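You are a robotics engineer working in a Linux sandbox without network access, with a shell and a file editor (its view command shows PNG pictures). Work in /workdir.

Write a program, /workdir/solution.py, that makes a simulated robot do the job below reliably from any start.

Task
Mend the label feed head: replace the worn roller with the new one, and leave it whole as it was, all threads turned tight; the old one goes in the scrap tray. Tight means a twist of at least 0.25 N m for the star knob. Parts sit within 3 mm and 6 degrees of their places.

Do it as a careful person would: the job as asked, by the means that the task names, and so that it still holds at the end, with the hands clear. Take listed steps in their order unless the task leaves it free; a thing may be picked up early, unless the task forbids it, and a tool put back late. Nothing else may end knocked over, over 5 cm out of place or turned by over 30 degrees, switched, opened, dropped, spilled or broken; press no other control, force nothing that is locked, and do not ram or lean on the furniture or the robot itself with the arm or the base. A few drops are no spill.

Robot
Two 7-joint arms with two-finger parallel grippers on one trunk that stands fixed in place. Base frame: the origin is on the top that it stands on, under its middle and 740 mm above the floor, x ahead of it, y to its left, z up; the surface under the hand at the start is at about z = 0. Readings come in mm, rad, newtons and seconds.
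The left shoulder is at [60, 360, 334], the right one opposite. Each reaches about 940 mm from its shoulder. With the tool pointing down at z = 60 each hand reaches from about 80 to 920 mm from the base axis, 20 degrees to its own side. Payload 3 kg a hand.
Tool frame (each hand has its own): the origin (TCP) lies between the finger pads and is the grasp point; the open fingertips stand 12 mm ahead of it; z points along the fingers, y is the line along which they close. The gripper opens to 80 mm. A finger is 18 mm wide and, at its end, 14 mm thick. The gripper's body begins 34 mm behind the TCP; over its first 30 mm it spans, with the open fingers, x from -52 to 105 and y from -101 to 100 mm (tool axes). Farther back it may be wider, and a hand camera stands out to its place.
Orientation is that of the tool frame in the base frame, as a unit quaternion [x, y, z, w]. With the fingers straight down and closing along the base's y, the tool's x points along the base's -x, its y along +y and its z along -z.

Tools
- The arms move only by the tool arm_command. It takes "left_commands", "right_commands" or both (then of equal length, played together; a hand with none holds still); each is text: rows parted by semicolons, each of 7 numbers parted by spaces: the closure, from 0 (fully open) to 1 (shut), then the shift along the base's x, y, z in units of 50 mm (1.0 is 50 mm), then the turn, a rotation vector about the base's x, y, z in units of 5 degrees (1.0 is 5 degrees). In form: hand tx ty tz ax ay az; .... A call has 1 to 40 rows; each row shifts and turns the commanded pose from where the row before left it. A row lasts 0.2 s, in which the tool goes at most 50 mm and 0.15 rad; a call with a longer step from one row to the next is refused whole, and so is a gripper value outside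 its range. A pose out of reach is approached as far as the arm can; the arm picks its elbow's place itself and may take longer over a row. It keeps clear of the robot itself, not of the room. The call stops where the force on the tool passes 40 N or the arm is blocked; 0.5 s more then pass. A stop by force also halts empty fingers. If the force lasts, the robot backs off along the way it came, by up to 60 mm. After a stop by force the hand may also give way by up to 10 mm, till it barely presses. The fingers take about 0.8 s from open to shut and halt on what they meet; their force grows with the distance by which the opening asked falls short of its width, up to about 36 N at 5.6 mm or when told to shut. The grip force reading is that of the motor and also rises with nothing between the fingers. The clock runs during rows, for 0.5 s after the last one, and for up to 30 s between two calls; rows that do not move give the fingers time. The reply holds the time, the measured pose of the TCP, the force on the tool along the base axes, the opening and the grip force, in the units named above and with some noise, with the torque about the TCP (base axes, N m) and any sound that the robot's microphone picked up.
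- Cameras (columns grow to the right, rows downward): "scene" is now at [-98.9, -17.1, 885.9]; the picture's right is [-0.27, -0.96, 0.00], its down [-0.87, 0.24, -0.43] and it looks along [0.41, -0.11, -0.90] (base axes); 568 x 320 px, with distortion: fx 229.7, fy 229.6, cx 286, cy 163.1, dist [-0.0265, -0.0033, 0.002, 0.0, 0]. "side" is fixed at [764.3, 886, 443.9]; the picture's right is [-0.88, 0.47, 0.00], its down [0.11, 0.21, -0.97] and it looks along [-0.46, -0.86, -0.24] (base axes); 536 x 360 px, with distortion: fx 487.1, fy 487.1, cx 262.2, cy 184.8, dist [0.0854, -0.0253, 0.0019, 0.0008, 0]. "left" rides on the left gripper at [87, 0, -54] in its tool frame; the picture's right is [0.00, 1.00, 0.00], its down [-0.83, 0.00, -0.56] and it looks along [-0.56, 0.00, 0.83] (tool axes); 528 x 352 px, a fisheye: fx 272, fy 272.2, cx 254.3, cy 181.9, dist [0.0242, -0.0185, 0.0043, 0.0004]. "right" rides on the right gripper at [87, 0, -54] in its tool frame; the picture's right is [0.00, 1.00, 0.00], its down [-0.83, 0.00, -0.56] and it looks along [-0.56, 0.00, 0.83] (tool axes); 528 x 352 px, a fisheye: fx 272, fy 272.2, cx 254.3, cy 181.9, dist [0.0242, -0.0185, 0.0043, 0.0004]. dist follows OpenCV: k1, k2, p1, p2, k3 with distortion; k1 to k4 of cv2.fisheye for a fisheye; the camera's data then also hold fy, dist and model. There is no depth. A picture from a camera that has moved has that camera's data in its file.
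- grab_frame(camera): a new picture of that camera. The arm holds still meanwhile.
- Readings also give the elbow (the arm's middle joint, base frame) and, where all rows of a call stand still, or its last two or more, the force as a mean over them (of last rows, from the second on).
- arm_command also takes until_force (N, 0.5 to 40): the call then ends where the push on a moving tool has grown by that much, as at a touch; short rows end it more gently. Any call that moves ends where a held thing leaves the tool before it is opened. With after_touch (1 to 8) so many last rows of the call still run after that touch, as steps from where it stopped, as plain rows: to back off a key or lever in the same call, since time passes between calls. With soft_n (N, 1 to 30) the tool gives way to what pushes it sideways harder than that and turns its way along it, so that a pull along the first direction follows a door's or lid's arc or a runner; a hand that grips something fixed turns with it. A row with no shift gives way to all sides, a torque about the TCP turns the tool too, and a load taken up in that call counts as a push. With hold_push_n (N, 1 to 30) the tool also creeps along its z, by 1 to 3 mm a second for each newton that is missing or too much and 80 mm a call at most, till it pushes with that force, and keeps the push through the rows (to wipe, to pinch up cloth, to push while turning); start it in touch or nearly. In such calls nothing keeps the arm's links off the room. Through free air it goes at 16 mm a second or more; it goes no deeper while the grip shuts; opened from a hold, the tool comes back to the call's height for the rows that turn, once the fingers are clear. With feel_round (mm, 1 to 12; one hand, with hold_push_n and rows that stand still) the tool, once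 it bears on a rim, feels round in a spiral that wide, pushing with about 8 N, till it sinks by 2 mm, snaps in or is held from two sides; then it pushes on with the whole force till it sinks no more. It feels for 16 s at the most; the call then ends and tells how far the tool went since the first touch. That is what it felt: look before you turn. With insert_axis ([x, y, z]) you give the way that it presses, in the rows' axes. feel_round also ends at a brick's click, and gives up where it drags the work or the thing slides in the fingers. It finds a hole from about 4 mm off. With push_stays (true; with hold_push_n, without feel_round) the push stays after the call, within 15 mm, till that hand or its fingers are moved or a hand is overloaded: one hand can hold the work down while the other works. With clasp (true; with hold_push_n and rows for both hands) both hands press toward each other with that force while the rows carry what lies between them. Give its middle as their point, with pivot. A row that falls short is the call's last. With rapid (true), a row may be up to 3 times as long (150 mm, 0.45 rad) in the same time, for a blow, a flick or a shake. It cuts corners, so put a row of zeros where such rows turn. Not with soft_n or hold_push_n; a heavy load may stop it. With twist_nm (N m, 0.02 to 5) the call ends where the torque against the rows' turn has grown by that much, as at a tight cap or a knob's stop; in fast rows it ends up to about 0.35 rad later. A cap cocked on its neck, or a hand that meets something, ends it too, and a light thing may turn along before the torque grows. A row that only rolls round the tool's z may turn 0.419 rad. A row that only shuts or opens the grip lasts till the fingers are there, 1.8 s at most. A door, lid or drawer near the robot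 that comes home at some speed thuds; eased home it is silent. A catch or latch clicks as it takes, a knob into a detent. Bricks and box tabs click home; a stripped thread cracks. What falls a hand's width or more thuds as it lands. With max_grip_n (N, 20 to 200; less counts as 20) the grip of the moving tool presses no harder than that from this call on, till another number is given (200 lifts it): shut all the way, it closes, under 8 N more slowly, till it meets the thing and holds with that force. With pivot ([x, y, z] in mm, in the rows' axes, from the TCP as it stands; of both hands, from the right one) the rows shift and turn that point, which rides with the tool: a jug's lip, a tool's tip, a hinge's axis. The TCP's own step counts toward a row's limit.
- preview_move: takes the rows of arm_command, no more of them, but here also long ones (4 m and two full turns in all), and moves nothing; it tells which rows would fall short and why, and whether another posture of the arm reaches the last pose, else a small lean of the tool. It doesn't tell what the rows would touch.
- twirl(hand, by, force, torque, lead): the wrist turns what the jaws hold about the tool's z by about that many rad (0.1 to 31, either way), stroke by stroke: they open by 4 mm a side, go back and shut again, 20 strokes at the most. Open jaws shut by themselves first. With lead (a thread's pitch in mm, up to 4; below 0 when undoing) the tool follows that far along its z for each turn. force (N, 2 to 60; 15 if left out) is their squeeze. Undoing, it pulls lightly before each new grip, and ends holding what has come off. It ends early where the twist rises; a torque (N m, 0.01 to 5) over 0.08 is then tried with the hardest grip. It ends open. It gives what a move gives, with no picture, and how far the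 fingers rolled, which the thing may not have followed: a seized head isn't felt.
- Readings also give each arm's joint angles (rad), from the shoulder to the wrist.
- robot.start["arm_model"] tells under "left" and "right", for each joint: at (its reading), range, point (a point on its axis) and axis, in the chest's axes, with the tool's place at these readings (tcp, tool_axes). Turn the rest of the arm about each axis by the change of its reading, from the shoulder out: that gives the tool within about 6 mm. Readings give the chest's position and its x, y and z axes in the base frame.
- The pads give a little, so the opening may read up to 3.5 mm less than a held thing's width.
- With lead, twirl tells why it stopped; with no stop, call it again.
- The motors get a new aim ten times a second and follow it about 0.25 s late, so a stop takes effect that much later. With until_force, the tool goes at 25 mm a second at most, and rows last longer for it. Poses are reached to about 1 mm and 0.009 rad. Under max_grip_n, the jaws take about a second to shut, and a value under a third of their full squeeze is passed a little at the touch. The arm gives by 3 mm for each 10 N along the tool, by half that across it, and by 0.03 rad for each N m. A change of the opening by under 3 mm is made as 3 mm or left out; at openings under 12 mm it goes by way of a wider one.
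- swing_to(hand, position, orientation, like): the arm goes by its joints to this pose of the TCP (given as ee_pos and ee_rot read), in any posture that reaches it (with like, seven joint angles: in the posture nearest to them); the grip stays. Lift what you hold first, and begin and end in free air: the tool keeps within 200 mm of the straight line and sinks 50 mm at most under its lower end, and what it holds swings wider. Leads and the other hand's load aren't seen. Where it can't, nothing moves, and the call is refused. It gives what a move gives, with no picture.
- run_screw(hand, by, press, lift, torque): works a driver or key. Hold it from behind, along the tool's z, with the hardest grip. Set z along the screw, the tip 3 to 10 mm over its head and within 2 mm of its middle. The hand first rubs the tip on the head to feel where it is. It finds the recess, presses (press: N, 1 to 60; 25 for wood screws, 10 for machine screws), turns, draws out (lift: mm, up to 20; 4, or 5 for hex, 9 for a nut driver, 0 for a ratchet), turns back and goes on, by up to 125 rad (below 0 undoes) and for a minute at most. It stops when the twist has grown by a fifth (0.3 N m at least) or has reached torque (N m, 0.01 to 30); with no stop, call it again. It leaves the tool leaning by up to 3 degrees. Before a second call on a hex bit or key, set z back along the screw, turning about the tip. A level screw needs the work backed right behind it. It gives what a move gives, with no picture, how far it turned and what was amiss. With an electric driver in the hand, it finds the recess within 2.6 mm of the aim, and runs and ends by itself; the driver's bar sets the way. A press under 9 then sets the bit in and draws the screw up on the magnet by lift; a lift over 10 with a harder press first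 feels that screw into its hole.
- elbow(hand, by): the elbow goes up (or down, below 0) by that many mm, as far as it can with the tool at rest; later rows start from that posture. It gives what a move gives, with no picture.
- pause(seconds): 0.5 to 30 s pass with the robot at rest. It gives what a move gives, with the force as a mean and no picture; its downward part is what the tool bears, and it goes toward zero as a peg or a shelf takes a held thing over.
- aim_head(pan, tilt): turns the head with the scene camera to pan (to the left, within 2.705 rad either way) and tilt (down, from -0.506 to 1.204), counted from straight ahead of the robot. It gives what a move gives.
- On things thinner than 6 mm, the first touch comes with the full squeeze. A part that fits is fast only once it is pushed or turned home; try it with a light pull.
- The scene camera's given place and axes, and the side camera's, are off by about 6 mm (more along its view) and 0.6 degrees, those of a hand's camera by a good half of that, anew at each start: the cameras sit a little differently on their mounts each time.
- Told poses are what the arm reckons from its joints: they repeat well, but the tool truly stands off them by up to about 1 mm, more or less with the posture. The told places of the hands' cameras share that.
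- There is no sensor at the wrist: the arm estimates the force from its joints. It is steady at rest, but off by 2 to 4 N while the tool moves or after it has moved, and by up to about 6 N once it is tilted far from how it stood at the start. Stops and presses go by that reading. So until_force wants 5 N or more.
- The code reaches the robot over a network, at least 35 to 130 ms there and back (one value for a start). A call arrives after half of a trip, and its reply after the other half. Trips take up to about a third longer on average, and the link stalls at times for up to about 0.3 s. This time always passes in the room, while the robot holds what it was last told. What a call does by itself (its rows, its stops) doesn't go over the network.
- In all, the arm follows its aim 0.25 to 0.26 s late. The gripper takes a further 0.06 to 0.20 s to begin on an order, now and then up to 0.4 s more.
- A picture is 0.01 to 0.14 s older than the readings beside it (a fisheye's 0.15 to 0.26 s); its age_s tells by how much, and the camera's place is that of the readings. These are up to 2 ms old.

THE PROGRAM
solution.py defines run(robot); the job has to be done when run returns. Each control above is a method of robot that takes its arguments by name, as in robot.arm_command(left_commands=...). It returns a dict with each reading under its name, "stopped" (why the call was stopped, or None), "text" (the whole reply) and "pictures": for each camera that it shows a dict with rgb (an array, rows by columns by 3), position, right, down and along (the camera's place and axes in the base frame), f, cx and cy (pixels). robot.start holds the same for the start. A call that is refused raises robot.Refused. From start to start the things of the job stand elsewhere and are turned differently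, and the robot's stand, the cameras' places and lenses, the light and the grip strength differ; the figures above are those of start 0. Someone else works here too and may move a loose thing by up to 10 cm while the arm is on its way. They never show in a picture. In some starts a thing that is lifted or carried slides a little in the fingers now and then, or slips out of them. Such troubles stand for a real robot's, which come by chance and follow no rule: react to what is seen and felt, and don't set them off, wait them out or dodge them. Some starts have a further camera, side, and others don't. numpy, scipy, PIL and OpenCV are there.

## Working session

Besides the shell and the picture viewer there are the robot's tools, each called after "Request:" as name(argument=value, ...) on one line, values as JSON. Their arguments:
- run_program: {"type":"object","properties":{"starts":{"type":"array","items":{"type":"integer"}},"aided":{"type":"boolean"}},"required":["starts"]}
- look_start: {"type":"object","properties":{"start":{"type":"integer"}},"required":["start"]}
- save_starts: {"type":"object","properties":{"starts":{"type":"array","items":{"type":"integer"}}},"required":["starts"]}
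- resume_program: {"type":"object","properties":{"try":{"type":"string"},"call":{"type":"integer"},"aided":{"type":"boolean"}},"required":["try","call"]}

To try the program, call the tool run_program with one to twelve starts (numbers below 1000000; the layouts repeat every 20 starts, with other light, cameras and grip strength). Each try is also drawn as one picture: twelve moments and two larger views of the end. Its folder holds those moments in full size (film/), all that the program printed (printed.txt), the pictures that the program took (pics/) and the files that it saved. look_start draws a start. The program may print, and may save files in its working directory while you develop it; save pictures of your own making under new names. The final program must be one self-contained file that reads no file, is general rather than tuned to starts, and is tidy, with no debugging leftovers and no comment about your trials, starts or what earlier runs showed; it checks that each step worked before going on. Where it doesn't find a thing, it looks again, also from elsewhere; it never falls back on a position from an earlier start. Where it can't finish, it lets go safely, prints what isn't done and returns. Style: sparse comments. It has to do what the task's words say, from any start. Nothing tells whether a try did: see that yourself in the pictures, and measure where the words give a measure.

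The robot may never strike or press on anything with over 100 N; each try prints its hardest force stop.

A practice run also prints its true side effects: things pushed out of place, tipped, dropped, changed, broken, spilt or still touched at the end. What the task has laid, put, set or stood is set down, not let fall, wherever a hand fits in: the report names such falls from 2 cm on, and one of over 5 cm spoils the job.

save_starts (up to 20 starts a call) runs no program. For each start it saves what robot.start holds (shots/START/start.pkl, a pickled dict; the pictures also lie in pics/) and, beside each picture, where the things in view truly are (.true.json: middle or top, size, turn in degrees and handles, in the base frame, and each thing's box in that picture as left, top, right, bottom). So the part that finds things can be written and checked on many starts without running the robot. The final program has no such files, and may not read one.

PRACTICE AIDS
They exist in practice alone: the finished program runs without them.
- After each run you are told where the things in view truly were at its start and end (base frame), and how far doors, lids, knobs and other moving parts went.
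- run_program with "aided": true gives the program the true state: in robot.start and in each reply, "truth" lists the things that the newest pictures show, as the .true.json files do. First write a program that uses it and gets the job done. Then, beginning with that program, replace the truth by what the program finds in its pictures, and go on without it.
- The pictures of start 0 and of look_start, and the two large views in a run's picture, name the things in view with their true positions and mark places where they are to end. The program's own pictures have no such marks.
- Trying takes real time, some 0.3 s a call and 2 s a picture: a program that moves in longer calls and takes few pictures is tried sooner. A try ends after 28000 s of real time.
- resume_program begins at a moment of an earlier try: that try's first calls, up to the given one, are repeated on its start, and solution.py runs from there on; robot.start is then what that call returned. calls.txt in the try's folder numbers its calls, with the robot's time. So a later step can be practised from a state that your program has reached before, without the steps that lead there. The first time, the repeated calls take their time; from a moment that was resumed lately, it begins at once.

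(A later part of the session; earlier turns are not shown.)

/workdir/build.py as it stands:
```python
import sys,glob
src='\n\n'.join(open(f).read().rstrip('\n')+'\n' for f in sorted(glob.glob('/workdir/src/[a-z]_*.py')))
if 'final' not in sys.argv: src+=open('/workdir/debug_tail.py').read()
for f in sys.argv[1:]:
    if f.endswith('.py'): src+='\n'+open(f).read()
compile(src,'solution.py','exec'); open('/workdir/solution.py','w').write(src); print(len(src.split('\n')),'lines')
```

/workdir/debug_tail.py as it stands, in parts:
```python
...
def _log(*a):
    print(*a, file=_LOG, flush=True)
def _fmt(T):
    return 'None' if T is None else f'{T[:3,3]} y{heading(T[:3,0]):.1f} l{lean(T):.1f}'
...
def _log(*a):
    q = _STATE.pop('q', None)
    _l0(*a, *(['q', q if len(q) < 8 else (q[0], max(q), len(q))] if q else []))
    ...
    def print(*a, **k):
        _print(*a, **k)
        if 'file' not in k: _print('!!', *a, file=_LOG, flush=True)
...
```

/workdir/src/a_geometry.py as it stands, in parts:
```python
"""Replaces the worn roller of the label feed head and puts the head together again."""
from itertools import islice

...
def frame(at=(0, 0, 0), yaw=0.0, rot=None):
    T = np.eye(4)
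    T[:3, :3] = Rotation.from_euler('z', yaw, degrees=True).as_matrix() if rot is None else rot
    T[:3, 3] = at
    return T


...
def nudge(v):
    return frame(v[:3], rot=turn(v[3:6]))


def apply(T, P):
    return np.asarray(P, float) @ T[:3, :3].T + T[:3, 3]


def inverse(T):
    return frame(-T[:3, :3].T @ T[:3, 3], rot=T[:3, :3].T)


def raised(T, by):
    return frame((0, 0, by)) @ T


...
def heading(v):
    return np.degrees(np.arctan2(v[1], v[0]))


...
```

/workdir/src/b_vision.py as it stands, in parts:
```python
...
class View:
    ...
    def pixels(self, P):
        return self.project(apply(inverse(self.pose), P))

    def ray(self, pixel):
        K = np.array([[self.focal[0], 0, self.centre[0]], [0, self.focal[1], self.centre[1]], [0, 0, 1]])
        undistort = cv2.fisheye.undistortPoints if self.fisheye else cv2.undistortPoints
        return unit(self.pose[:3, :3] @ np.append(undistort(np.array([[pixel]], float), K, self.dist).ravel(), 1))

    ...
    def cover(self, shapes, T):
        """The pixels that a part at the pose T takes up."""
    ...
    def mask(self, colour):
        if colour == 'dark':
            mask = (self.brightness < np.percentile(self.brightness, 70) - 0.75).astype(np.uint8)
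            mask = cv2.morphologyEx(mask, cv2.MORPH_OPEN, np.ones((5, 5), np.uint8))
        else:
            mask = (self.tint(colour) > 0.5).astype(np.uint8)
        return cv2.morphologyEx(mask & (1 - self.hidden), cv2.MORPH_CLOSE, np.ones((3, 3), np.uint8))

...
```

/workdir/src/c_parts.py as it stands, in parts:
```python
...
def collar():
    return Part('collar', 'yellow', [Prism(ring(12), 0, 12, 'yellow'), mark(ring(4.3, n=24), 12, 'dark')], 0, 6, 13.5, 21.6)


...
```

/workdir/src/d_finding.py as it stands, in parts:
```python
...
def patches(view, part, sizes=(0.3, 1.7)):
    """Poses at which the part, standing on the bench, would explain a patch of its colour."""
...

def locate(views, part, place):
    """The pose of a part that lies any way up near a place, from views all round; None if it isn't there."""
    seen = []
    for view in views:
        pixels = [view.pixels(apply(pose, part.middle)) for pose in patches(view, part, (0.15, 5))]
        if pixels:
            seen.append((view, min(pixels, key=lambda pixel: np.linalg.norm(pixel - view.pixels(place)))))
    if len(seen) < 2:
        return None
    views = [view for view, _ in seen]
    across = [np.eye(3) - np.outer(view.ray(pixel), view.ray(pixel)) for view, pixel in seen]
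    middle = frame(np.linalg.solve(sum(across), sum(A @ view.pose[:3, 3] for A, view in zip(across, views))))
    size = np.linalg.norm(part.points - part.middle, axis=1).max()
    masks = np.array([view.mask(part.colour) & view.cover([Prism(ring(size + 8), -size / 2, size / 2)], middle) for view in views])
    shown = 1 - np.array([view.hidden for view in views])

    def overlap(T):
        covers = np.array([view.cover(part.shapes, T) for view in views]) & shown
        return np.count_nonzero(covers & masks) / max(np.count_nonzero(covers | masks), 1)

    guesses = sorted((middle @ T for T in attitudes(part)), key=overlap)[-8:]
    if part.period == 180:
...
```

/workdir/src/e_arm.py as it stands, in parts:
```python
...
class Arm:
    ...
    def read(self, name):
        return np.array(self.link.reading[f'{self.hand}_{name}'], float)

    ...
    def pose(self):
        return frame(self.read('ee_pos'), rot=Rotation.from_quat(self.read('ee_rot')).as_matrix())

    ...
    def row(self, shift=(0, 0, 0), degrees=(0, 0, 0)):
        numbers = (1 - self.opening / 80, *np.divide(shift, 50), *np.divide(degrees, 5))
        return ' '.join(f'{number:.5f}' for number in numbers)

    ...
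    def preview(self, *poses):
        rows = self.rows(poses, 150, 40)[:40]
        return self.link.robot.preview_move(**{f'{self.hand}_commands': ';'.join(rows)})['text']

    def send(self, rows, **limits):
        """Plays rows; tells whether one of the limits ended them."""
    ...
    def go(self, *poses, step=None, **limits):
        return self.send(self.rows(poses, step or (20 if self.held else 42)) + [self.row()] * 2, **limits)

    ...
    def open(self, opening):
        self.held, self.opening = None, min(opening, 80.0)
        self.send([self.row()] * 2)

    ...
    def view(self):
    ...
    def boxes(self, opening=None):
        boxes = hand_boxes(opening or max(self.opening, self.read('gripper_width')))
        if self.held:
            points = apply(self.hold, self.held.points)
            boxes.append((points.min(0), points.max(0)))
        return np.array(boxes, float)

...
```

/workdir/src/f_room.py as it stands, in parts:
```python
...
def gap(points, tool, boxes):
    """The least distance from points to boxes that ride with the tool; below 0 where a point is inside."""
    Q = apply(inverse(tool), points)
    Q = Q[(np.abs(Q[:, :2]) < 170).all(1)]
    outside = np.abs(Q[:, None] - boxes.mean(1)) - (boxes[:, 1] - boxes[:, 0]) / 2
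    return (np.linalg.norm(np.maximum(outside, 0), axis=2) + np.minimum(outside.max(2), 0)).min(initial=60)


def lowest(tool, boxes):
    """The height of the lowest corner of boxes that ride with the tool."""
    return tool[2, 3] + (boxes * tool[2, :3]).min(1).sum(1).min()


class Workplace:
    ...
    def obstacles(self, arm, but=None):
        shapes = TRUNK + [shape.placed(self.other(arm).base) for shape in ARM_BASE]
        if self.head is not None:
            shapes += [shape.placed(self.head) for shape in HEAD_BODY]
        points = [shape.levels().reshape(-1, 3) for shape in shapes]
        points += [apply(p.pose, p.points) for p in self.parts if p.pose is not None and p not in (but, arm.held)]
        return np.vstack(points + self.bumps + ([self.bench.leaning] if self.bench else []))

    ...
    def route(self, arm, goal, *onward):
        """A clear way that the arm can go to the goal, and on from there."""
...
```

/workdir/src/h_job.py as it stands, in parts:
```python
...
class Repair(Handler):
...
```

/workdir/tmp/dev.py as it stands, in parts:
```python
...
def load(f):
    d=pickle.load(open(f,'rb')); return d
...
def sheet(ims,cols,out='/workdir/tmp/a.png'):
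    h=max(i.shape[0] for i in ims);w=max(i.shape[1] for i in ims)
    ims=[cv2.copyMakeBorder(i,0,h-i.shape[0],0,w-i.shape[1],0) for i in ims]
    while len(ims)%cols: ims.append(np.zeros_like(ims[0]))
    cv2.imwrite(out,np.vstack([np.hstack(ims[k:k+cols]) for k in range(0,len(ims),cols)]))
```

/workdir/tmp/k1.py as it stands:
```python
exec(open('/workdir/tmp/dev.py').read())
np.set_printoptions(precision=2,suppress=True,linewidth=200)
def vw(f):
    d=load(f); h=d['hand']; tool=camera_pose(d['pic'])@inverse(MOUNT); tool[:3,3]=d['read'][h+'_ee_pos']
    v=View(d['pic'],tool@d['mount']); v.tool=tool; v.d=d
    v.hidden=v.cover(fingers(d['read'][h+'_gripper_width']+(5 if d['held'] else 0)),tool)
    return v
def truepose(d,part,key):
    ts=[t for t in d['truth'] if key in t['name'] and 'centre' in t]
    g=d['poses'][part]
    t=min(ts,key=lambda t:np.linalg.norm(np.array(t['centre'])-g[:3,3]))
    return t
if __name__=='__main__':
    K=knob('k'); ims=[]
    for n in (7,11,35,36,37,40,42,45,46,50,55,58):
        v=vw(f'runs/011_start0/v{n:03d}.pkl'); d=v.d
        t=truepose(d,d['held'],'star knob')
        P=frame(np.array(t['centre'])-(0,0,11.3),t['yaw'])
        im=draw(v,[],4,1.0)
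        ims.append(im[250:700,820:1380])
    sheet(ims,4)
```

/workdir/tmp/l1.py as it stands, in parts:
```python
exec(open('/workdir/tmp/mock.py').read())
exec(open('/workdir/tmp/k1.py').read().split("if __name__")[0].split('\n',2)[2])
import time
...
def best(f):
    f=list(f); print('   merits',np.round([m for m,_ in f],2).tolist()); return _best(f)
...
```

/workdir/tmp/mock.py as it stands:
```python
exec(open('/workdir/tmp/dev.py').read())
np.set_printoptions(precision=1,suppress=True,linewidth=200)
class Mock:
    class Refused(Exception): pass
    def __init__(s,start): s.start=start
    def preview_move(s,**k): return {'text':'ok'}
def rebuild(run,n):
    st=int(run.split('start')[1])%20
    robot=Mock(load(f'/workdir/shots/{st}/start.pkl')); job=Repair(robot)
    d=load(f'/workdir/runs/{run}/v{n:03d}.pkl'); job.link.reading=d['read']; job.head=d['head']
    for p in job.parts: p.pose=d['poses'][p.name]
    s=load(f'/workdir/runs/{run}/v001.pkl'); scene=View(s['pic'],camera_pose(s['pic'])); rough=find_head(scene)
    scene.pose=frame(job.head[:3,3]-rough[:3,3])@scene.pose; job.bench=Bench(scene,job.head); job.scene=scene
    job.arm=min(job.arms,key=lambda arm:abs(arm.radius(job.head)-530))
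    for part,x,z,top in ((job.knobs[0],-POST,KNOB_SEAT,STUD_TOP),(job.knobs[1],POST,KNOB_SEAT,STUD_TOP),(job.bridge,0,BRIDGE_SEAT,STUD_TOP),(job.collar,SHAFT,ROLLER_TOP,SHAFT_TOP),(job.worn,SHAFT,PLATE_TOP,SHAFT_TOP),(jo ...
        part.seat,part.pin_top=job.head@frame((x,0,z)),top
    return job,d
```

```bash
cd /workdir && cat > tmp/l2.py <<'EOF'
exec(open('/workdir/tmp/mock.py').read())
exec(open('/workdir/tmp/k1.py').read().split("if __name__")[0].split('\n',2)[2])
import re
ims=[]
rng=np.random.default_rng(0)
for run in sorted(glob.glob('runs/01[13]_start*')):
    got=0
    for f in sorted(glob.glob(run+'/v*.pkl'))[19:45:2]:
        d=load(f)
        if d['hand']=='scene' or d['held']=='collar' or d['poses']['collar'] is None or d['poses']['collar'][2,3]>5: continue
        v=vw(f); c=apply(d['poses']['collar'],(0,0,6)); p=v.pixels(c); dist=np.linalg.norm(c-v.pose[:3,3])
        if not(30<p[0]<500 and 30<p[1]<320) or dist>380 or dist<130 or apply(inverse(v.pose),c)[2]<50: continue
        cov=v.cover(collar().shapes,d['poses']['collar'])>0
        if (v.hidden[cov]).any(): continue
        ch=np.median(v.chroma[cov],0); m=v.mask('yellow')
        bg=np.median(v.chroma.reshape(-1,2),0)
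        print(f[5:],round(dist),'hue',round(heading(ch)),'sat',np.linalg.norm(ch).round(2),'bg',round(heading(bg)),np.linalg.norm(bg).round(2),'in mask',m[cov].mean().round(2))
        x,y=p.astype(int); a=np.clip(v.rgb[y-30:y+30,x-30:x+30,::-1],0,255).astype(np.uint8); b=np.repeat(m[y-30:y+30,x-30:x+30,None]*255,3,2)
        ims.append(cv2.resize(np.hstack([a,b]),None,fx=2.5,fy=2.5)); got+=1
        if got>1: break
sheet(ims,5)
EOF
python tmp/l2.py
```

```text
013_start22/v030.pkl 265 hue 74 sat 0.83 bg 72 0.18 in mask 0.82
013_start23/v020.pkl 273 hue 75 sat 1.09 bg 67 0.23 in mask 0.83
013_start25/v022.pkl 285 hue 71 sat 0.89 bg 63 0.17 in mask 0.83
013_start25/v024.pkl 249 hue 72 sat 0.9 bg 60 0.18 in mask 0.64
013_start29/v020.pkl 368 hue 43 sat 0.37 bg 62 0.2 in mask 0.0
013_start29/v026.pkl 369 hue 13 sat 1.08 bg 63 0.2 in mask 0.0
013_start30/v024.pkl 290 hue 56 sat 0.52 bg 79 0.16 in mask 0.38
013_start31/v024.pkl 353 hue 74 sat 0.75 bg 75 0.13 in mask 0.66
013_start32/v020.pkl 274 hue 74 sat 1.0 bg 62 0.22 in mask 0.89
013_start33/v026.pkl 298 hue 72 sat 0.72 bg 71 0.13 in mask 0.79
013_start33/v028.pkl 259 hue 76 sat 0.96 bg 72 0.15 in mask 0.86
013_start34/v024.pkl 319 hue 71 sat 0.62 bg 70 0.18 in mask 0.65
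013_start38/v020.pkl 266 hue 79 sat 0.66 bg 62 0.2 in mask 0.89
013_start39/v020.pkl 270 hue 76 sat 0.98 bg 71 0.16 in mask 0.87
013_start39/v022.pkl 312 hue 73 sat 0.8 bg 70 0.18 in mask 0.83
```

View /workdir/tmp/a.png

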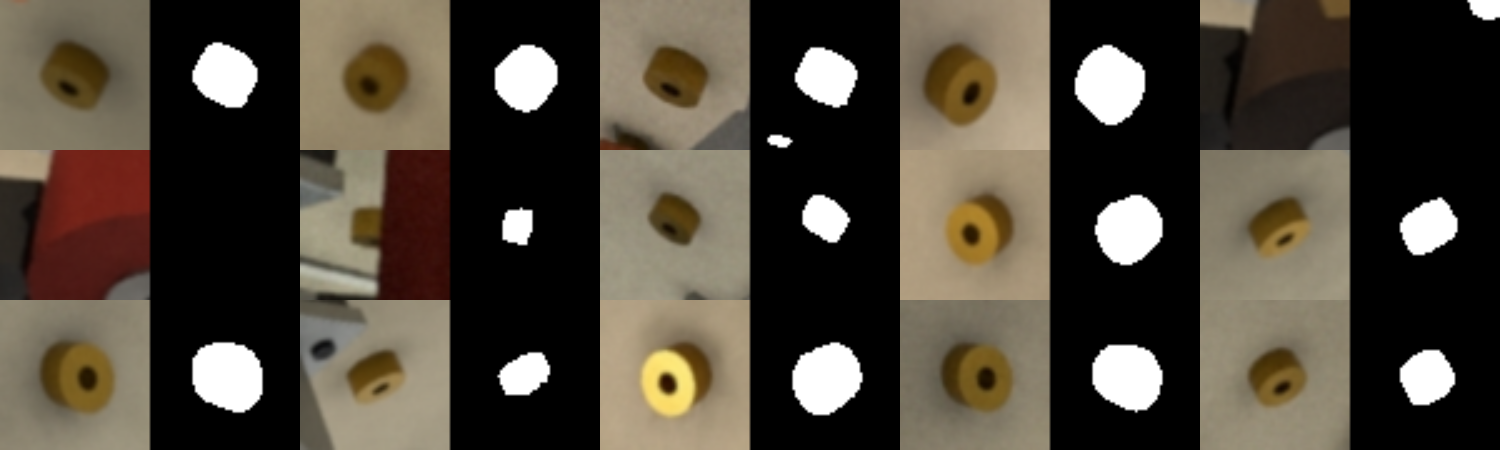

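```bash
cd /workdir && python - <<'EOF'
def sub(f, a, b, n=1):
    s=open(f).read(); assert s.count(a)>=1, (f,a); 
    if n==1: assert s.count(a)==1, (f,a,s.count(a))
    open(f,'w').write(s.replace(a,b))
f='src/d_finding.py'
s=open(f).read()
i,j=s.index('def locate('),s.index("    masks = np.array(")
s=s[:i]+'''def triangulate(views, part, place):
    """The point near a place at which the most views show a patch of the part's colour, and those views."""
    rays = [(view, view.ray(view.pixels(apply(pose, part.middle)))) for view in views
            for pose in patches(view, part, (0.15, 5))[:4]]
    found = []
    for group in (*combinations(rays, 2), *combinations(rays, 3)):
        seeing = [view for view, _ in group]
        if len(set(seeing)) == len(group):
            across = np.vstack([np.eye(3) - np.outer(ray, ray) for _, ray in group])
            eyes = np.concatenate([view.pose[:3, 3] - ray * (ray @ view.pose[:3, 3]) for view, ray in group])
            point = np.linalg.lstsq(across, eyes, rcond=None)[0]
            miss = np.linalg.norm(across @ point - eyes)
            if -15 < point[2] < 170:
                found.append((20 * len(group) - miss - 0.1 * np.linalg.norm(point - place), point, seeing))
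    return best(found)[1:] if found else (None, [])


def locate(views, part, place):
    """The pose of a part that lies any way up near a place, from views all round; None if it isn't there."""
    point, views = triangulate(views, part, place)
    if point is None:
        return None
    middle, size = frame(point), np.linalg.norm(part.points - part.middle, axis=1).max()
'''+s[j:]
open(f,'w').write(s)
sub('src/a_geometry.py','import islice','import combinations, islice')
EOF
python tmp/l1.py | grep -v '^\['
cat > tmp/drops.py <<'EOF'

# ---- practice harness: lets chosen parts fall on purpose, to exercise the recovery
_rng = None
_plan = {}
_travel0 = Repair.travel
def travel(self, arm, choices):
    global _rng
    if _rng is None:
        seed = int(abs(self.link.robot.start['pictures']['scene']['position'][0]) * 1000 + self.link.robot.start['pictures']['scene']['f'] * 100)
        _rng = np.random.default_rng(seed)
        for name in _rng.choice([p.name for p in self.parts if p.width], 3, replace=False):
            _plan[name] = 1 if 'roller' in name else int(_rng.integers(1, 3))
        _log('!! plan', _plan)
    part = arm.held
    if part is not None and part.name in _plan:
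        _plan[part.name] -= 1
        if _plan[part.name] == 0:
            choices = list(choices)
            way = next((w for w in (self.route(arm, *c) for c in choices) if w), None)
            if way:
                path = arm.path(way, 20, 8)
                k = int(len(path) * _rng.uniform(0.15, 0.8))
                arm.go(*path[1:k + 1])
                tilt = _rng.choice([0, 35, 50]) * _rng.choice([-1, 1])
                if part is self.bridge: tilt *= 0.3
                T = raised(arm.pose, 25 if tilt else 0) @ nudge((0, 0, 0, 0, tilt, 0))
                if gap(self.obstacles(arm), T, arm.boxes()) > 5 and lowest(T, arm.boxes()) > 10 and 'fall short' not in arm.preview(T):
                    arm.go(T)
                _log('!! dropping', part.name, _fmt(part.pose))
                held, arm.held = arm.held, None
                arm.opening = part.width + 12; arm.send([arm.row()] * 2)
                arm.opening = 0; arm.held = held; arm.send([arm.row()] * 4)
    return _travel0(self, arm, choices)
Repair.travel = travel
EOF
python build.py tmp/drops.py
```

```text
1452 linesTraceback (most recent call last):
  File "/workdir/tmp/l1.py", line 12, in <module>
    t=time.time(); T=locate([job.without_others(v,part) for v in views],part,place)
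                     ~~~~~~^^^^^^^^^^^^^^^^^^^^^^^^^^^^^^^^^^^^^^^^^^^^^^^^^^^^^^^^
  File "all", line 436, in locate
  File "all", line 431, in triangulate
  File "/workdir/tmp/l1.py", line 8, in best
    f=list(f); print('   merits',np.round([m for m,_ in f],2).tolist()); return _best(f)
                                                 ^^^
ValueError: too many values to unpack (expected 2)
```

```bash
cd /workdir && sed -i 's/\[m for m,_ in f\]/[m[0] for m in f]/' tmp/l1.py && python tmp/l1.py | grep -v '^\['
```

```text
   merits [38.51, 37.56, 38.41, 57.38, -88.11]
   merits [2.65, 2.7, 2.72, 2.67, 2.71, 2.67, 2.66, 2.71]
new roller [295.   27.3  28. ] (array([296.8,  27.1,  20. ]), array([ 0.9, -0.4,  0. ]), np.float64(-112.24500722162865), np.float64(89.90657498331231)) 1.0
left 17 0.16348552703857422
stance [-0. -0.  2.] 1.2074182697257333e-06 45.000000000000014
right 18 0.15133070945739746
stance [-0. -0.  2.] 1.2074182697257333e-06 45.000000000000014
   merits [39.47, 37.19, 38.17, 56.91, -84.21]
   merits [2.38, 2.73, 2.73, 2.74, 2.4, 2.74, 2.72, 2.74]
first star knob [180.    0.5  11.3] (array([180.8,   0.5,  11.3]), array([0., 0., 1.]), np.float64(30.68746002791643), np.float64(0.0)) 2.1
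   merits [38.2, 39.22, 37.97, 57.58, -70.39]
   merits [2.54, 2.46, 2.85, 2.87, 2.56, 2.46, 2.55, 2.86]
second star knob [259.9  59.7  11.3] (array([260.5,  60.5,  11.3]), array([0., 0., 1.]), np.float64(30.562944368832746), np.float64(0.0)) 2.1
   merits [39.56]
   merits [2.57, 2.4, 2.38, 2.31, 2.57, 2.62, 2.31, 2.25]
collar [140.2  60.2   6. ] (array([141.4,  60.2,   6. ]), array([0., 0., 1.]), np.float64(-0.24748864824292138), np.float64(0.0)) 0.6
bridge [499.8 179.2   4.2] None 0.1
```

Request:
run_program(starts=[41,42,44,46,48,51,56,57,58,45,47,49], aided=true)

```text
start 41: the program ran to its end; ended at 485 s after 254 calls; force stops 8, the hardest at 47 N; side effects: none; picture: runs/016_start41/film.png
truly, at the start (base frame, mm): drive roller middle [255.0, -180.0, 63.0], turned -90.0 degrees; new roller middle [218.0, -14.0, 28.0], turned 167.0 degrees; brass collar middle [255.0, -217.0, 91.0], turned -90.0 degrees; blue bridge middle [255.0, -200.0, 102.0], turned -90.0 degrees; star knob middle [255.0, -122.0, 117.0], turned -90.0 degrees; star knob middle [255.0, -278.0, 117.0], turned -90.0 degrees; worn roller middle [255.0, -217.0, 57.0], turned -90.0 degrees; scrap tray top [300.0, -470.0, 4.0], turned -90.0 degrees; scrap tray middle [300.0, -470.0, 19.0], turned -90.0 degrees; leaflet middle [568.0, -270.0, 133.0], turned -101.0 degrees; parts rest middle [370.0, 70.0, 8.0], turned -90.0 degrees
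truly, at the end (base frame, mm): drive roller middle [255.0, -180.0, 63.0], turned -90.0 degrees; new roller middle [218.0, -14.0, 28.0], turned 167.0 degrees; brass collar middle [255.0, -217.0, 91.0], turned -90.0 degrees; blue bridge middle [361.0, -118.0, 4.0], turned -87.0 degrees; star knob middle [420.0, -119.0, 12.0], turned -150.0 degrees; star knob middle [399.0, -220.0, 12.0], turned -151.0 degrees; worn roller middle [255.0, -217.0, 57.0], turned -90.0 degrees; scrap tray top [300.0, -470.0, 4.0], turned -90.0 degrees
Trying again: the first star knob slipped out of the fingers.
Trying again: the bridge slipped out of the fingers.
Trying again: the left arm was held up: stopped in row 19 (left hand): the force on the tool passed its limit at 40 N (the readings are from after the stop); the commanded pose is now the measured one.
Trying again: the fingers met something on their way to the bridge.
Trying again: the left arm was held up: stopped in row 21 (left hand): the force on the tool passed its limit at 40 N (the readings are from after the stop); the commanded pose is now the measured one.
Trying again: the left arm was held up: stopped in row 5 (left hand): the force on the tool passed its limit at 40 N (the readings are from after the stop); the commanded pose is now the measured one.
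Trying again: the left arm was held up: stopped in row 5 (left hand): the force on the tool passed its limit at 40 N (the readings are from after the stop); the commanded pose is now the measured one.
Trying again: the left arm was held up: stopped in row 17 (left hand): the force on the tool passed its limit at 40 N (the readings are from after the stop); the commanded pose is now the measured one.
Trying again: the left arm was held up: stopped in row 5 (left hand): the force on the tool passed its limit at 40 N (the readings are from after the stop); the commanded pose is now the measured one.
Trying again: the fingers met something on their way to the bridge.
Stopped, as it went wrong too often. Not done: take off the bridge; take off the collar; put the worn roller in the scrap tray; put on the new roller; put on the collar; put on the bridge; tighten the first star knob; tighten the second star knob; check the head.
robot time 484.9 real 725 pictures 30

start 42: the program ran to its end; ended at 237 s after 143 calls; force stops 0; side effects: none; picture: runs/016_start42/film.png
truly, at the start (base frame, mm): drive roller middle [255.0, -180.0, 63.0], turned -90.0 degrees; new roller middle [83.0, -100.0, 28.0], turned 92.0 degrees; brass collar middle [255.0, -217.0, 91.0], turned -90.0 degrees; blue bridge middle [255.0, -200.0, 102.0], turned -90.0 degrees; star knob middle [255.0, -122.0, 117.0], turned -90.0 degrees; star knob middle [255.0, -278.0, 117.0], turned -90.0 degrees; worn roller middle [255.0, -217.0, 57.0], turned -90.0 degrees; scrap tray top [300.0, -470.0, 4.0], turned -90.0 degrees; leaflet middle [554.0, -216.0, 133.0], turned -82.0 degrees; scrap tray middle [300.0, -470.0, 19.0], turned -90.0 degrees; parts rest middle [370.0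, 70.0, 8.0], turned -90.0 degrees
truly, at the end (base frame, mm): drive roller middle [255.0, -180.0, 63.0], turned -90.0 degrees; new roller middle [83.0, -100.0, 28.0], turned 92.0 degrees; brass collar middle [255.0, -217.0, 91.0], turned -90.0 degrees; blue bridge middle [255.0, -200.0, 102.0], turned -90.0 degrees; star knob middle [156.0, 324.0, 14.0], turned -133.0 degrees; star knob middle [255.0, -278.0, 117.0], turned -90.0 degrees; worn roller middle [255.0, -217.0, 57.0], turned -90.0 degrees; scrap tray top [300.0, -470.0, 4.0], turned -90.0 degrees
Trying again: the first star knob slipped out of the fingers.
Trying again: the right arm finds no clear way.
Trying again: the right arm finds no clear way.
Trying again: the right arm finds no clear way.
Trying again: the right arm finds no clear way.
Trying again: the right arm finds no clear way.
Trying again: the right arm finds no clear way.
Trying again: the right arm finds no clear way.
Trying again: the right arm finds no clear way.
Stopped, as it went wrong too often. Not done: take off the first star knob; take off the second star knob; take off the bridge; take off the collar; put the worn roller in the scrap tray; put on the new roller; put on the collar; put on the bridge; tighten the first star knob; tighten the second star knob; check the head.
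robot time 237.1 real 510 pictures 13

start 44: the program ran to its end; ended at 653 s after 363 calls; force stops 2, the hardest at 40 N; side effects: none; picture: runs/016_start44/film.png
truly, at the start (base frame, mm): drive roller middle [255.0, 120.0, 63.0], turned -90.0 degrees; new roller middle [156.0, 190.0, 28.0], turned 155.0 degrees; blue bridge middle [255.0, 100.0, 102.0], turned -90.0 degrees; star knob middle [255.0, 178.0, 117.0], turned -90.0 degrees; star knob middle [255.0, 22.0, 117.0], turned -90.0 degrees; worn roller middle [255.0, 83.0, 57.0], turned -90.0 degrees; scrap tray top [300.0, -170.0, 4.0], turned -90.0 degrees; leaflet middle [574.0, 61.0, 133.0], turned -79.0 degrees; parts rest middle [370.0, 370.0, 8.0], turned -90.0 degrees; scrap tray middle [300.0, -170.0, 19.0], turned -90.0 degrees
truly, at the end (base frame, mm): drive roller middle [255.0, 120.0, 63.0], turned -90.0 degrees; new roller middle [156.0, 190.0, 28.0], turned 155.0 degrees; brass collar middle [280.0, -45.0, 6.0], turned -102.0 degrees; blue bridge middle [461.0, -300.0, 4.0], turned -90.0 degrees; star knob middle [400.0, 20.0, 12.0], turned 90.0 degrees; star knob middle [378.0, 221.0, 12.0], turned -89.0 degrees; worn roller middle [255.0, 84.0, 57.0], turned -90.0 degrees; scrap tray top [300.0, -170.0, 4.0], turned -90.0 degrees
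Trying again: the collar slipped out of the fingers.
Trying again: the fingers met something on their way to the collar.
Trying again: the fingers met something on their way to the collar.
Trying again: the fingers met something on their way to the collar.
Trying again: the fingers met something on their way to the collar.
Trying again: the fingers met something on their way to the collar.
Trying again: the fingers met something on their way to the collar.
Trying again: the fingers met something on their way to the collar.
Trying again: the fingers met something on their way to the collar.
Stopped, as it went wrong too often. Not done: take off the collar; put the worn roller in the scrap tray; put on the new roller; put on the collar; put on the bridge; tighten the first star knob; tighten the second star knob; check the head.
robot time 652.7 real 1072 pictures 57

start 46: the program ran to its end; ended at 957 s after 506 calls; force stops 0; side effects: none; picture: runs/016_start46/film.png
truly, at the start (base frame, mm): drive roller middle [305.0, -180.0, 63.0], turned -90.0 degrees; new roller middle [315.0, 17.0, 28.0], turned -69.0 degrees; blue bridge middle [305.0, -200.0, 102.0], turned -90.0 degrees; star knob middle [305.0, -122.0, 117.0], turned -90.0 degrees; star knob middle [305.0, -278.0, 117.0], turned -90.0 degrees; worn roller middle [305.0, -217.0, 57.0], turned -90.0 degrees; scrap tray top [350.0, -470.0, 4.0], turned -90.0 degrees; scrap tray middle [350.0, -470.0, 19.0], turned -90.0 degrees; parts rest middle [420.0, 70.0, 8.0], turned -90.0 degrees; leaflet middle [597.0, -274.0, 133.0], turned -76.0 degrees
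truly, at the end (base frame, mm): drive roller middle [305.0, -180.0, 63.0], turned -90.0 degrees; new roller middle [315.0, 17.0, 28.0], turned -69.0 degrees; blue bridge middle [305.0, -200.0, 102.0], turned -90.0 degrees; star knob middle [219.0, 81.0, 12.0], turned -150.0 degrees; star knob middle [544.0, -143.0, 19.0], turned -165.0 degrees; worn roller middle [305.0, -217.0, 57.0], turned -90.0 degrees; scrap tray top [350.0, -470.0, 4.0], turned -90.0 degrees
Trying again: the second star knob slipped out of the fingers.
Trying again: the second star knob is not in sight.
Trying again: the second star knob is not in sight.
Trying again: the second star knob is not in sight.
Trying again: the second star knob is not in sight.
Trying again: the second star knob is not in sight.
Trying again: the second star knob is not in sight.
Trying again: the second star knob is not in sight.
Trying again: the second star knob is not in sight.
Stopped, as it went wrong too often. Not done: take off the second star knob; take off the bridge; take off the collar; put the worn roller in the scrap tray; put on the new roller; put on the collar; put on the bridge; tighten the first star knob; tighten the second star knob; check the head.
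robot time 956.7 real 1403 pictures 99

start 48: the program ran to its end; ended at 1006 s after 579 calls; force stops 0; side effects: none; picture: runs/016_start48/film.png
truly, at the start (base frame, mm): drive roller middle [255.0, 120.0, 63.0], turned -90.0 degrees; new roller middle [112.0, 153.0, 28.0], turned 16.0 degrees; brass collar middle [255.0, 83.0, 91.0], turned -90.0 degrees; blue bridge middle [255.0, 100.0, 102.0], turned -90.0 degrees; star knob middle [255.0, 178.0, 117.0], turned -90.0 degrees; star knob middle [255.0, 22.0, 117.0], turned -90.0 degrees; worn roller middle [255.0, 83.0, 57.0], turned -90.0 degrees; scrap tray top [300.0, -170.0, 4.0], turned -90.0 degrees; leaflet middle [551.0, 101.0, 133.0], turned -97.0 degrees; parts rest middle [370.0, 370.0, 8.0], turned -90.0 degrees; scrap tray middle [300.0, -170.0, 19.0], turned -90.0 degrees
truly, at the end (base frame, mm): drive roller middle [255.0, 120.0, 63.0], turned -90.0 degrees; new roller middle [112.0, 153.0, 28.0], turned 16.0 degrees; blue bridge middle [255.0, 100.0, 102.0], turned -90.0 degrees; star knob middle [43.0, -246.0, 12.0], turned -98.0 degrees; star knob middle [255.0, 22.0, 117.0], turned -90.0 degrees; worn roller middle [255.0, 83.0, 57.0], turned -90.0 degrees; scrap tray top [300.0, -170.0, 4.0], turned -90.0 degrees
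Trying again: the first star knob slipped out of the fingers.
Trying again: the first star knob slipped out of the fingers.
Trying again: the first star knob is not in sight.
Trying again: the first star knob is not in sight.
Trying again: the first star knob is not in sight.
Trying again: the first star knob is not in sight.
Trying again: the first star knob is not in sight.
Trying again: the first star knob is not in sight.
Trying again: the first star knob is not in sight.
Stopped, as it went wrong too often. Not done: take off the first star knob; take off the second star knob; take off the bridge; take off the collar; put the worn roller in the scrap tray; put on the new roller; put on the collar; put on the bridge; tighten the first star knob; tighten the second star knob; check the head.
robot time 1006.1 real 1459 pictures 111

start 51: the program ran to its end; ended at 323 s after 166 calls; force stops 0; side effects: none; picture: runs/016_start51/film.png
truly, at the start (base frame, mm): drive roller middle [255.0, -180.0, 63.0], turned -90.0 degrees; new roller middle [104.0, -73.0, 28.0], turned 104.0 degrees; blue bridge middle [255.0, -200.0, 102.0], turned -90.0 degrees; star knob middle [255.0, -122.0, 117.0], turned -90.0 degrees; star knob middle [255.0, -278.0, 117.0], turned -90.0 degrees; worn roller middle [255.0, -217.0, 57.0], turned -90.0 degrees; scrap tray top [300.0, -470.0, 4.0], turned -90.0 degrees; leaflet middle [565.0, -212.0, 133.0], turned -97.0 degrees; scrap tray middle [300.0, -470.0, 19.0], turned -90.0 degrees; parts rest middle [370.0, 70.0, 8.0], turned -90.0 degrees
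truly, at the end (base frame, mm): drive roller middle [255.0, -179.0, 63.0], turned -90.0 degrees; new roller middle [104.0, -73.0, 28.0], turned 104.0 degrees; brass collar middle [255.0, -216.0, 91.0], turned -90.0 degrees; blue bridge middle [255.0, -200.0, 102.0], turned -90.0 degrees; star knob middle [260.0, 20.0, 12.0], turned 150.0 degrees; star knob middle [288.0, -195.0, 38.0], turned -70.0 degrees; worn roller middle [255.0, -216.0, 57.0], turned -90.0 degrees; scrap tray top [300.0, -470.0, 4.0], turned -90.0 degrees
Trying again: the second star knob slipped out of the fingers.
Trying again: the left arm finds no clear way.
Trying again: the left arm finds no clear way.
Trying again: the left arm finds no clear way.
Trying again: the left arm finds no clear way.
Trying again: the left arm finds no clear way.
Trying again: the left arm finds no clear way.
Trying again: the left arm finds no clear way.
Trying again: the left arm finds no clear way.
Stopped, as it went wrong too often. Not done: take off the second star knob; take off the bridge; take off the collar; put the worn roller in the scrap tray; put on the new roller; put on the collar; put on the bridge; tighten the first star knob; tighten the second star knob; check the head.
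robot time 322.5 real 499 pictures 15

start 56: the program ran to its end; ended at 1139 s after 597 calls; force stops 0; side effects: none; picture: runs/016_start56/film.png
truly, at the start (base frame, mm): drive roller middle [305.0, -130.0, 63.0], turned -90.0 degrees; new roller middle [173.0, 24.0, 28.0], turned -84.0 degrees; brass collar middle [305.0, -167.0, 91.0], turned -90.0 degrees; blue bridge middle [305.0, -150.0, 102.0], turned -90.0 degrees; star knob middle [305.0, -72.0, 117.0], turned -90.0 degrees; star knob middle [305.0, -228.0, 117.0], turned -90.0 degrees; worn roller middle [305.0, -167.0, 57.0], turned -90.0 degrees; scrap tray top [350.0, -420.0, 4.0], turned -90.0 degrees; leaflet middle [620.0, -81.0, 133.0], turned -80.0 degrees; scrap tray middle [350.0, -420.0, 19.0], turned -90.0 degrees; parts rest middle [420.0, 120.0, 8.0], turned -90.0 degrees; narrow label roll middle [670.0, -720.0, 25.0], turned -90.0 degrees
truly, at the end (base frame, mm): drive roller middle [305.0, -130.0, 63.0], turned -90.0 degrees; new roller middle [173.0, 24.0, 28.0], turned -84.0 degrees; brass collar middle [305.0, -167.0, 91.0], turned -90.0 degrees; blue bridge middle [305.0, -150.0, 102.0], turned -90.0 degrees; star knob middle [129.0, 209.0, 12.0], turned -42.0 degrees; star knob middle [305.0, -228.0, 117.0], turned -90.0 degrees; worn roller middle [305.0, -167.0, 57.0], turned -90.0 degrees; scrap tray top [350.0, -420.0, 4.0], turned -90.0 degrees
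Trying again: the first star knob slipped out of the fingers.
Trying again: the first star knob is not in sight.
Trying again: the first star knob is not in sight.
Trying again: the first star knob is not in sight.
Trying again: the first star knob is not in sight.
Trying again: the first star knob is not in sight.
Trying again: the first star knob is not in sight.
Trying again: the first star knob is not in sight.
Trying again: the first star knob is not in sight.
Stopped, as it went wrong too often. Not done: take off the first star knob; take off the second star knob; take off the bridge; take off the collar; put the worn roller in the scrap tray; put on the new roller; put on the collar; put on the bridge; tighten the first star knob; tighten the second star knob; check the head.
robot time 1139.0 real 1573 pictures 119

start 57: the program ran to its end; ended at 848 s after 448 calls; force stops 0; side effects: none; picture: runs/016_start57/film.png
truly, at the start (base frame, mm): drive roller middle [255.0, 120.0, 63.0], turned -90.0 degrees; new roller middle [164.0, 186.0, 28.0], turned -100.0 degrees; blue bridge middle [255.0, 100.0, 102.0], turned -90.0 degrees; star knob middle [255.0, 178.0, 117.0], turned -90.0 degrees; star knob middle [255.0, 22.0, 117.0], turned -90.0 degrees; worn roller middle [255.0, 83.0, 57.0], turned -90.0 degrees; scrap tray top [300.0, -170.0, 4.0], turned -90.0 degrees; parts rest middle [370.0, 370.0, 8.0], turned -90.0 degrees; leaflet middle [606.0, 112.0, 133.0], turned -90.0 degrees
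truly, at the end (base frame, mm): drive roller middle [255.0, 120.0, 63.0], turned -90.0 degrees; new roller middle [164.0, 186.0, 28.0], turned -100.0 degrees; blue bridge middle [255.0, 100.0, 102.0], turned -90.0 degrees; star knob middle [398.0, 159.0, 12.0], turned -37.0 degrees; star knob middle [255.0, 22.0, 117.0], turned -90.0 degrees; worn roller middle [255.0, 83.0, 57.0], turned -90.0 degrees; scrap tray top [300.0, -170.0, 4.0], turned -90.0 degrees
Trying again: the first star knob slipped out of the fingers.
Trying again: the first star knob is not where it was.
Trying again: the first star knob is not where it was.
Trying again: the first star knob is not in sight.
Trying again: the first star knob is not in sight.
Trying again: the first star knob is not in sight.
Trying again: the first star knob is not in sight.
Trying again: the first star knob is not in sight.
Trying again: the first star knob is not in sight.
Stopped, as it went wrong too often. Not done: take off the first star knob; take off the second star knob; take off the bridge; take off the collar; put the worn roller in the scrap tray; put on the new roller; put on the collar; put on the bridge; tighten the first star knob; tighten the second star knob; check the head.
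robot time 847.9 real 1218 pictures 101

start 58: the program ran to its end; ended at 1006 s after 568 calls; force stops 0; side effects: none; picture: runs/016_start58/film.png
truly, at the start (base frame, mm): drive roller middle [255.0, 120.0, 63.0], turned -90.0 degrees; new roller middle [56.0, 233.0, 28.0], turned -44.0 degrees; blue bridge middle [255.0, 100.0, 102.0], turned -90.0 degrees; star knob middle [255.0, 178.0, 117.0], turned -90.0 degrees; star knob middle [255.0, 22.0, 117.0], turned -90.0 degrees; worn roller middle [255.0, 83.0, 57.0], turned -90.0 degrees; scrap tray top [300.0, -170.0, 4.0], turned -90.0 degrees; leaflet middle [593.0, 89.0, 133.0], turned -89.0 degrees; parts rest middle [370.0, 370.0, 8.0], turned -90.0 degrees; scrap tray middle [300.0, -170.0, 19.0], turned -90.0 degrees
truly, at the end (base frame, mm): drive roller middle [255.0, 120.0, 63.0], turned -90.0 degrees; new roller middle [255.0, 84.0, 57.0], turned 24.0 degrees; blue bridge middle [255.0, 100.0, 102.0], turned -90.0 degrees; star knob middle [255.0, 178.0, 117.0], turned 118.0 degrees; star knob middle [255.0, 22.0, 117.0], turned -6.0 degrees; worn roller middle [293.0, -151.0, 32.0], turned -151.0 degrees; scrap tray top [300.0, -170.0, 4.0], turned -90.0 degrees
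Trying again: the worn roller slipped out of the fingers.
Trying again: the right arm was held up: stopped in row 17 (right hand): the arm was blocked (arm near the robot's body); the commanded pose is now the measured one.
Trying again: the right arm was held up: stopped in row 5 (right hand): the arm was blocked (arm near the robot's body); the commanded pose is now the measured one.
Trying again: the right arm was held up: stopped in row 5 (right hand): the arm was blocked (arm near the robot's body); the commanded pose is now the measured one.
Trying again: the right arm was held up: stopped in row 16 (right hand): the arm was blocked (arm near the robot's body); the commanded pose is now the measured one.
Trying again: the new roller slipped out of the fingers.
Trying again: the collar slipped out of the fingers.
Stopped, as the bridge does not look seated. Not done: check the head.
robot time 1005.7 real 1666 pictures 65

start 45: the program ran to its end; ended at 553 s after 308 calls; force stops 7, the hardest at 51 N; side effects: none; picture: runs/016_start45/film.png
truly, at the start (base frame, mm): drive roller middle [305.0, -180.0, 63.0], turned -90.0 degrees; new roller middle [177.0, 28.0, 28.0], turned -85.0 degrees; brass collar middle [305.0, -217.0, 91.0], turned -90.0 degrees; blue bridge middle [305.0, -200.0, 102.0], turned -90.0 degrees; star knob middle [305.0, -122.0, 117.0], turned -90.0 degrees; star knob middle [305.0, -278.0, 117.0], turned -90.0 degrees; worn roller middle [305.0, -217.0, 57.0], turned -90.0 degrees; scrap tray top [350.0, -470.0, 4.0], turned -90.0 degrees; leaflet middle [641.0, -165.0, 133.0], turned -91.0 degrees; scrap tray middle [350.0, -470.0, 19.0], turned -90.0 degrees; parts rest middle [420.0, 70.0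, 8.0], turned -90.0 degrees
truly, at the end (base frame, mm): drive roller middle [305.0, -180.0, 63.0], turned -90.0 degrees; new roller middle [177.0, 28.0, 28.0], turned -85.0 degrees; brass collar middle [305.0, -217.0, 91.0], turned -90.0 degrees; blue bridge middle [409.0, -114.0, 4.0], turned -98.0 degrees; star knob middle [460.0, -100.0, 12.0], turned -151.0 degrees; star knob middle [301.0, 40.0, 12.0], turned 90.0 degrees; worn roller middle [305.0, -217.0, 57.0], turned -90.0 degrees; scrap tray top [350.0, -470.0, 4.0], turned -90.0 degrees
Trying again: the bridge slipped out of the fingers.
Trying again: the fingers met something on their way to the bridge.
Trying again: the fingers met something on their way to the bridge.
Trying again: the left arm was held up: stopped in row 3 (left hand): the force on the tool passed its limit at 40 N (the readings are from after the stop); the commanded pose is now the measured one.
Trying again: the fingers met something on their way to the bridge.
Trying again: the fingers met something on their way to the bridge.
Trying again: the fingers met something on their way to the bridge.
Trying again: the fingers met something on their way to the bridge.
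Trying again: the fingers met something on their way to the bridge.
Stopped, as it went wrong too often. Not done: take off the bridge; take off the collar; put the worn roller in the scrap tray; put on the new roller; put on the collar; put on the bridge; tighten the first star knob; tighten the second star knob; check the head.
robot time 553.4 real 831 pictures 50

start 47: the program ran to its end; ended at 1055 s after 588 calls; force stops 0; side effects: none; picture: runs/016_start47/film.png
truly, at the start (base frame, mm): drive roller middle [305.0, 70.0, 63.0], turned -90.0 degrees; new roller middle [213.0, 274.0, 28.0], turned 16.0 degrees; blue bridge middle [305.0, 50.0, 102.0], turned -90.0 degrees; star knob middle [305.0, 128.0, 117.0], turned -90.0 degrees; star knob middle [305.0, -28.0, 117.0], turned -90.0 degrees; worn roller middle [305.0, 33.0, 57.0], turned -90.0 degrees; scrap tray top [350.0, -220.0, 4.0], turned -90.0 degrees; leaflet middle [552.0, -77.0, 133.0], turned -92.0 degrees; parts rest middle [420.0, 320.0, 8.0], turned -90.0 degrees; narrow label roll middle [670.0, -520.0, 25.0], turned -90.0 degrees; scrap tray middle [350.0, -220.0, 19.0], turned -90.0 degrees
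truly, at the end (base frame, mm): drive roller middle [305.0, 70.0, 63.0], turned -90.0 degrees; new roller middle [305.0, 33.0, 57.0], turned -82.0 degrees; blue bridge middle [305.0, 50.0, 102.0], turned -90.0 degrees; star knob middle [305.0, 128.0, 117.0], turned -61.0 degrees; star knob middle [305.0, -28.0, 117.0], turned 117.0 degrees; worn roller middle [344.0, -225.0, 32.0], turned 145.0 degrees; scrap tray top [350.0, -220.0, 4.0], turned -90.0 degrees
Trying again: the second star knob slipped out of the fingers.
Trying again: the worn roller slipped out of the fingers.
Trying again: the new roller slipped out of the fingers.
The feed head is mended.
robot time 1055.0 real 1671 pictures 72

start 49: the program ran to its end; ended at 464 s after 239 calls; force stops 0; side effects: none; picture: runs/016_start49/film.png
truly, at the start (base frame, mm): drive roller middle [255.0, 120.0, 63.0], turned -90.0 degrees; new roller middle [405.0, 200.0, 28.0], turned 91.0 degrees; blue bridge middle [255.0, 100.0, 102.0], turned -90.0 degrees; star knob middle [255.0, 178.0, 117.0], turned -90.0 degrees; star knob middle [255.0, 22.0, 117.0], turned -90.0 degrees; worn roller middle [255.0, 83.0, 57.0], turned -90.0 degrees; scrap tray top [300.0, -170.0, 4.0], turned -90.0 degrees; leaflet middle [561.0, 98.0, 133.0], turned -93.0 degrees; parts rest middle [370.0, 370.0, 8.0], turned -90.0 degrees
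truly, at the end (base frame, mm): drive roller middle [255.0, 120.0, 63.0], turned -90.0 degrees; new roller middle [405.0, 200.0, 28.0], turned 91.0 degrees; brass collar middle [255.0, 83.0, 91.0], turned -90.0 degrees; blue bridge middle [310.0, -74.0, 40.0], turned -67.0 degrees; star knob middle [499.0, -219.0, 12.0], turned 150.0 degrees; star knob middle [441.0, -299.0, 12.0], turned 89.0 degrees; worn roller middle [255.0, 83.0, 57.0], turned -90.0 degrees; scrap tray top [294.0, -170.0, 4.0], turned -94.0 degrees; torch middle [620.0, -780.0, 22.0], turned -60.0 degrees; narrow label roll middle [620.0, -470.0, 25.0], turned -90.0 degrees; bronze filter middle [305.0, -1015.0, 20.0], turned -90.0 degrees; bronze filter middle [305.0, -1065.0, 20.0], turned -90.0 degrees
Trying again: the second star knob slipped out of the fingers.
Trying again: the bridge slipped out of the fingers.
Trying again: the bridge is not where it was.
Trying again: the right arm finds no clear way.
Trying again: the right arm finds no clear way.
Trying again: the right arm finds no clear way.
Trying again: the right arm finds no clear way.
Trying again: the right arm finds no clear way.
Trying again: the right arm finds no clear way.
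Trying again: the right arm finds no clear way.
Stopped, as it went wrong too often. Not done: take off the bridge; take off the collar; put the worn roller in the scrap tray; put on the new roller; put on the collar; put on the bridge; tighten the first star knob; tighten the second star knob; check the head.
Trying again: the right arm finds no clear way.
Trying again: the right arm finds no clear way.
Trying again: the right arm finds no clear way.
Trying again: the right arm finds no clear way.
Trying again: the right arm finds no clear way.
Trying again: the right arm finds no clear way.
Trying again: the right arm finds no clear way.
Trying again: the right arm finds no clear way.
Trying again: the right arm finds no clear way.
The arms could not be withdrawn.
robot time 463.9 real 847 pictures 37
```

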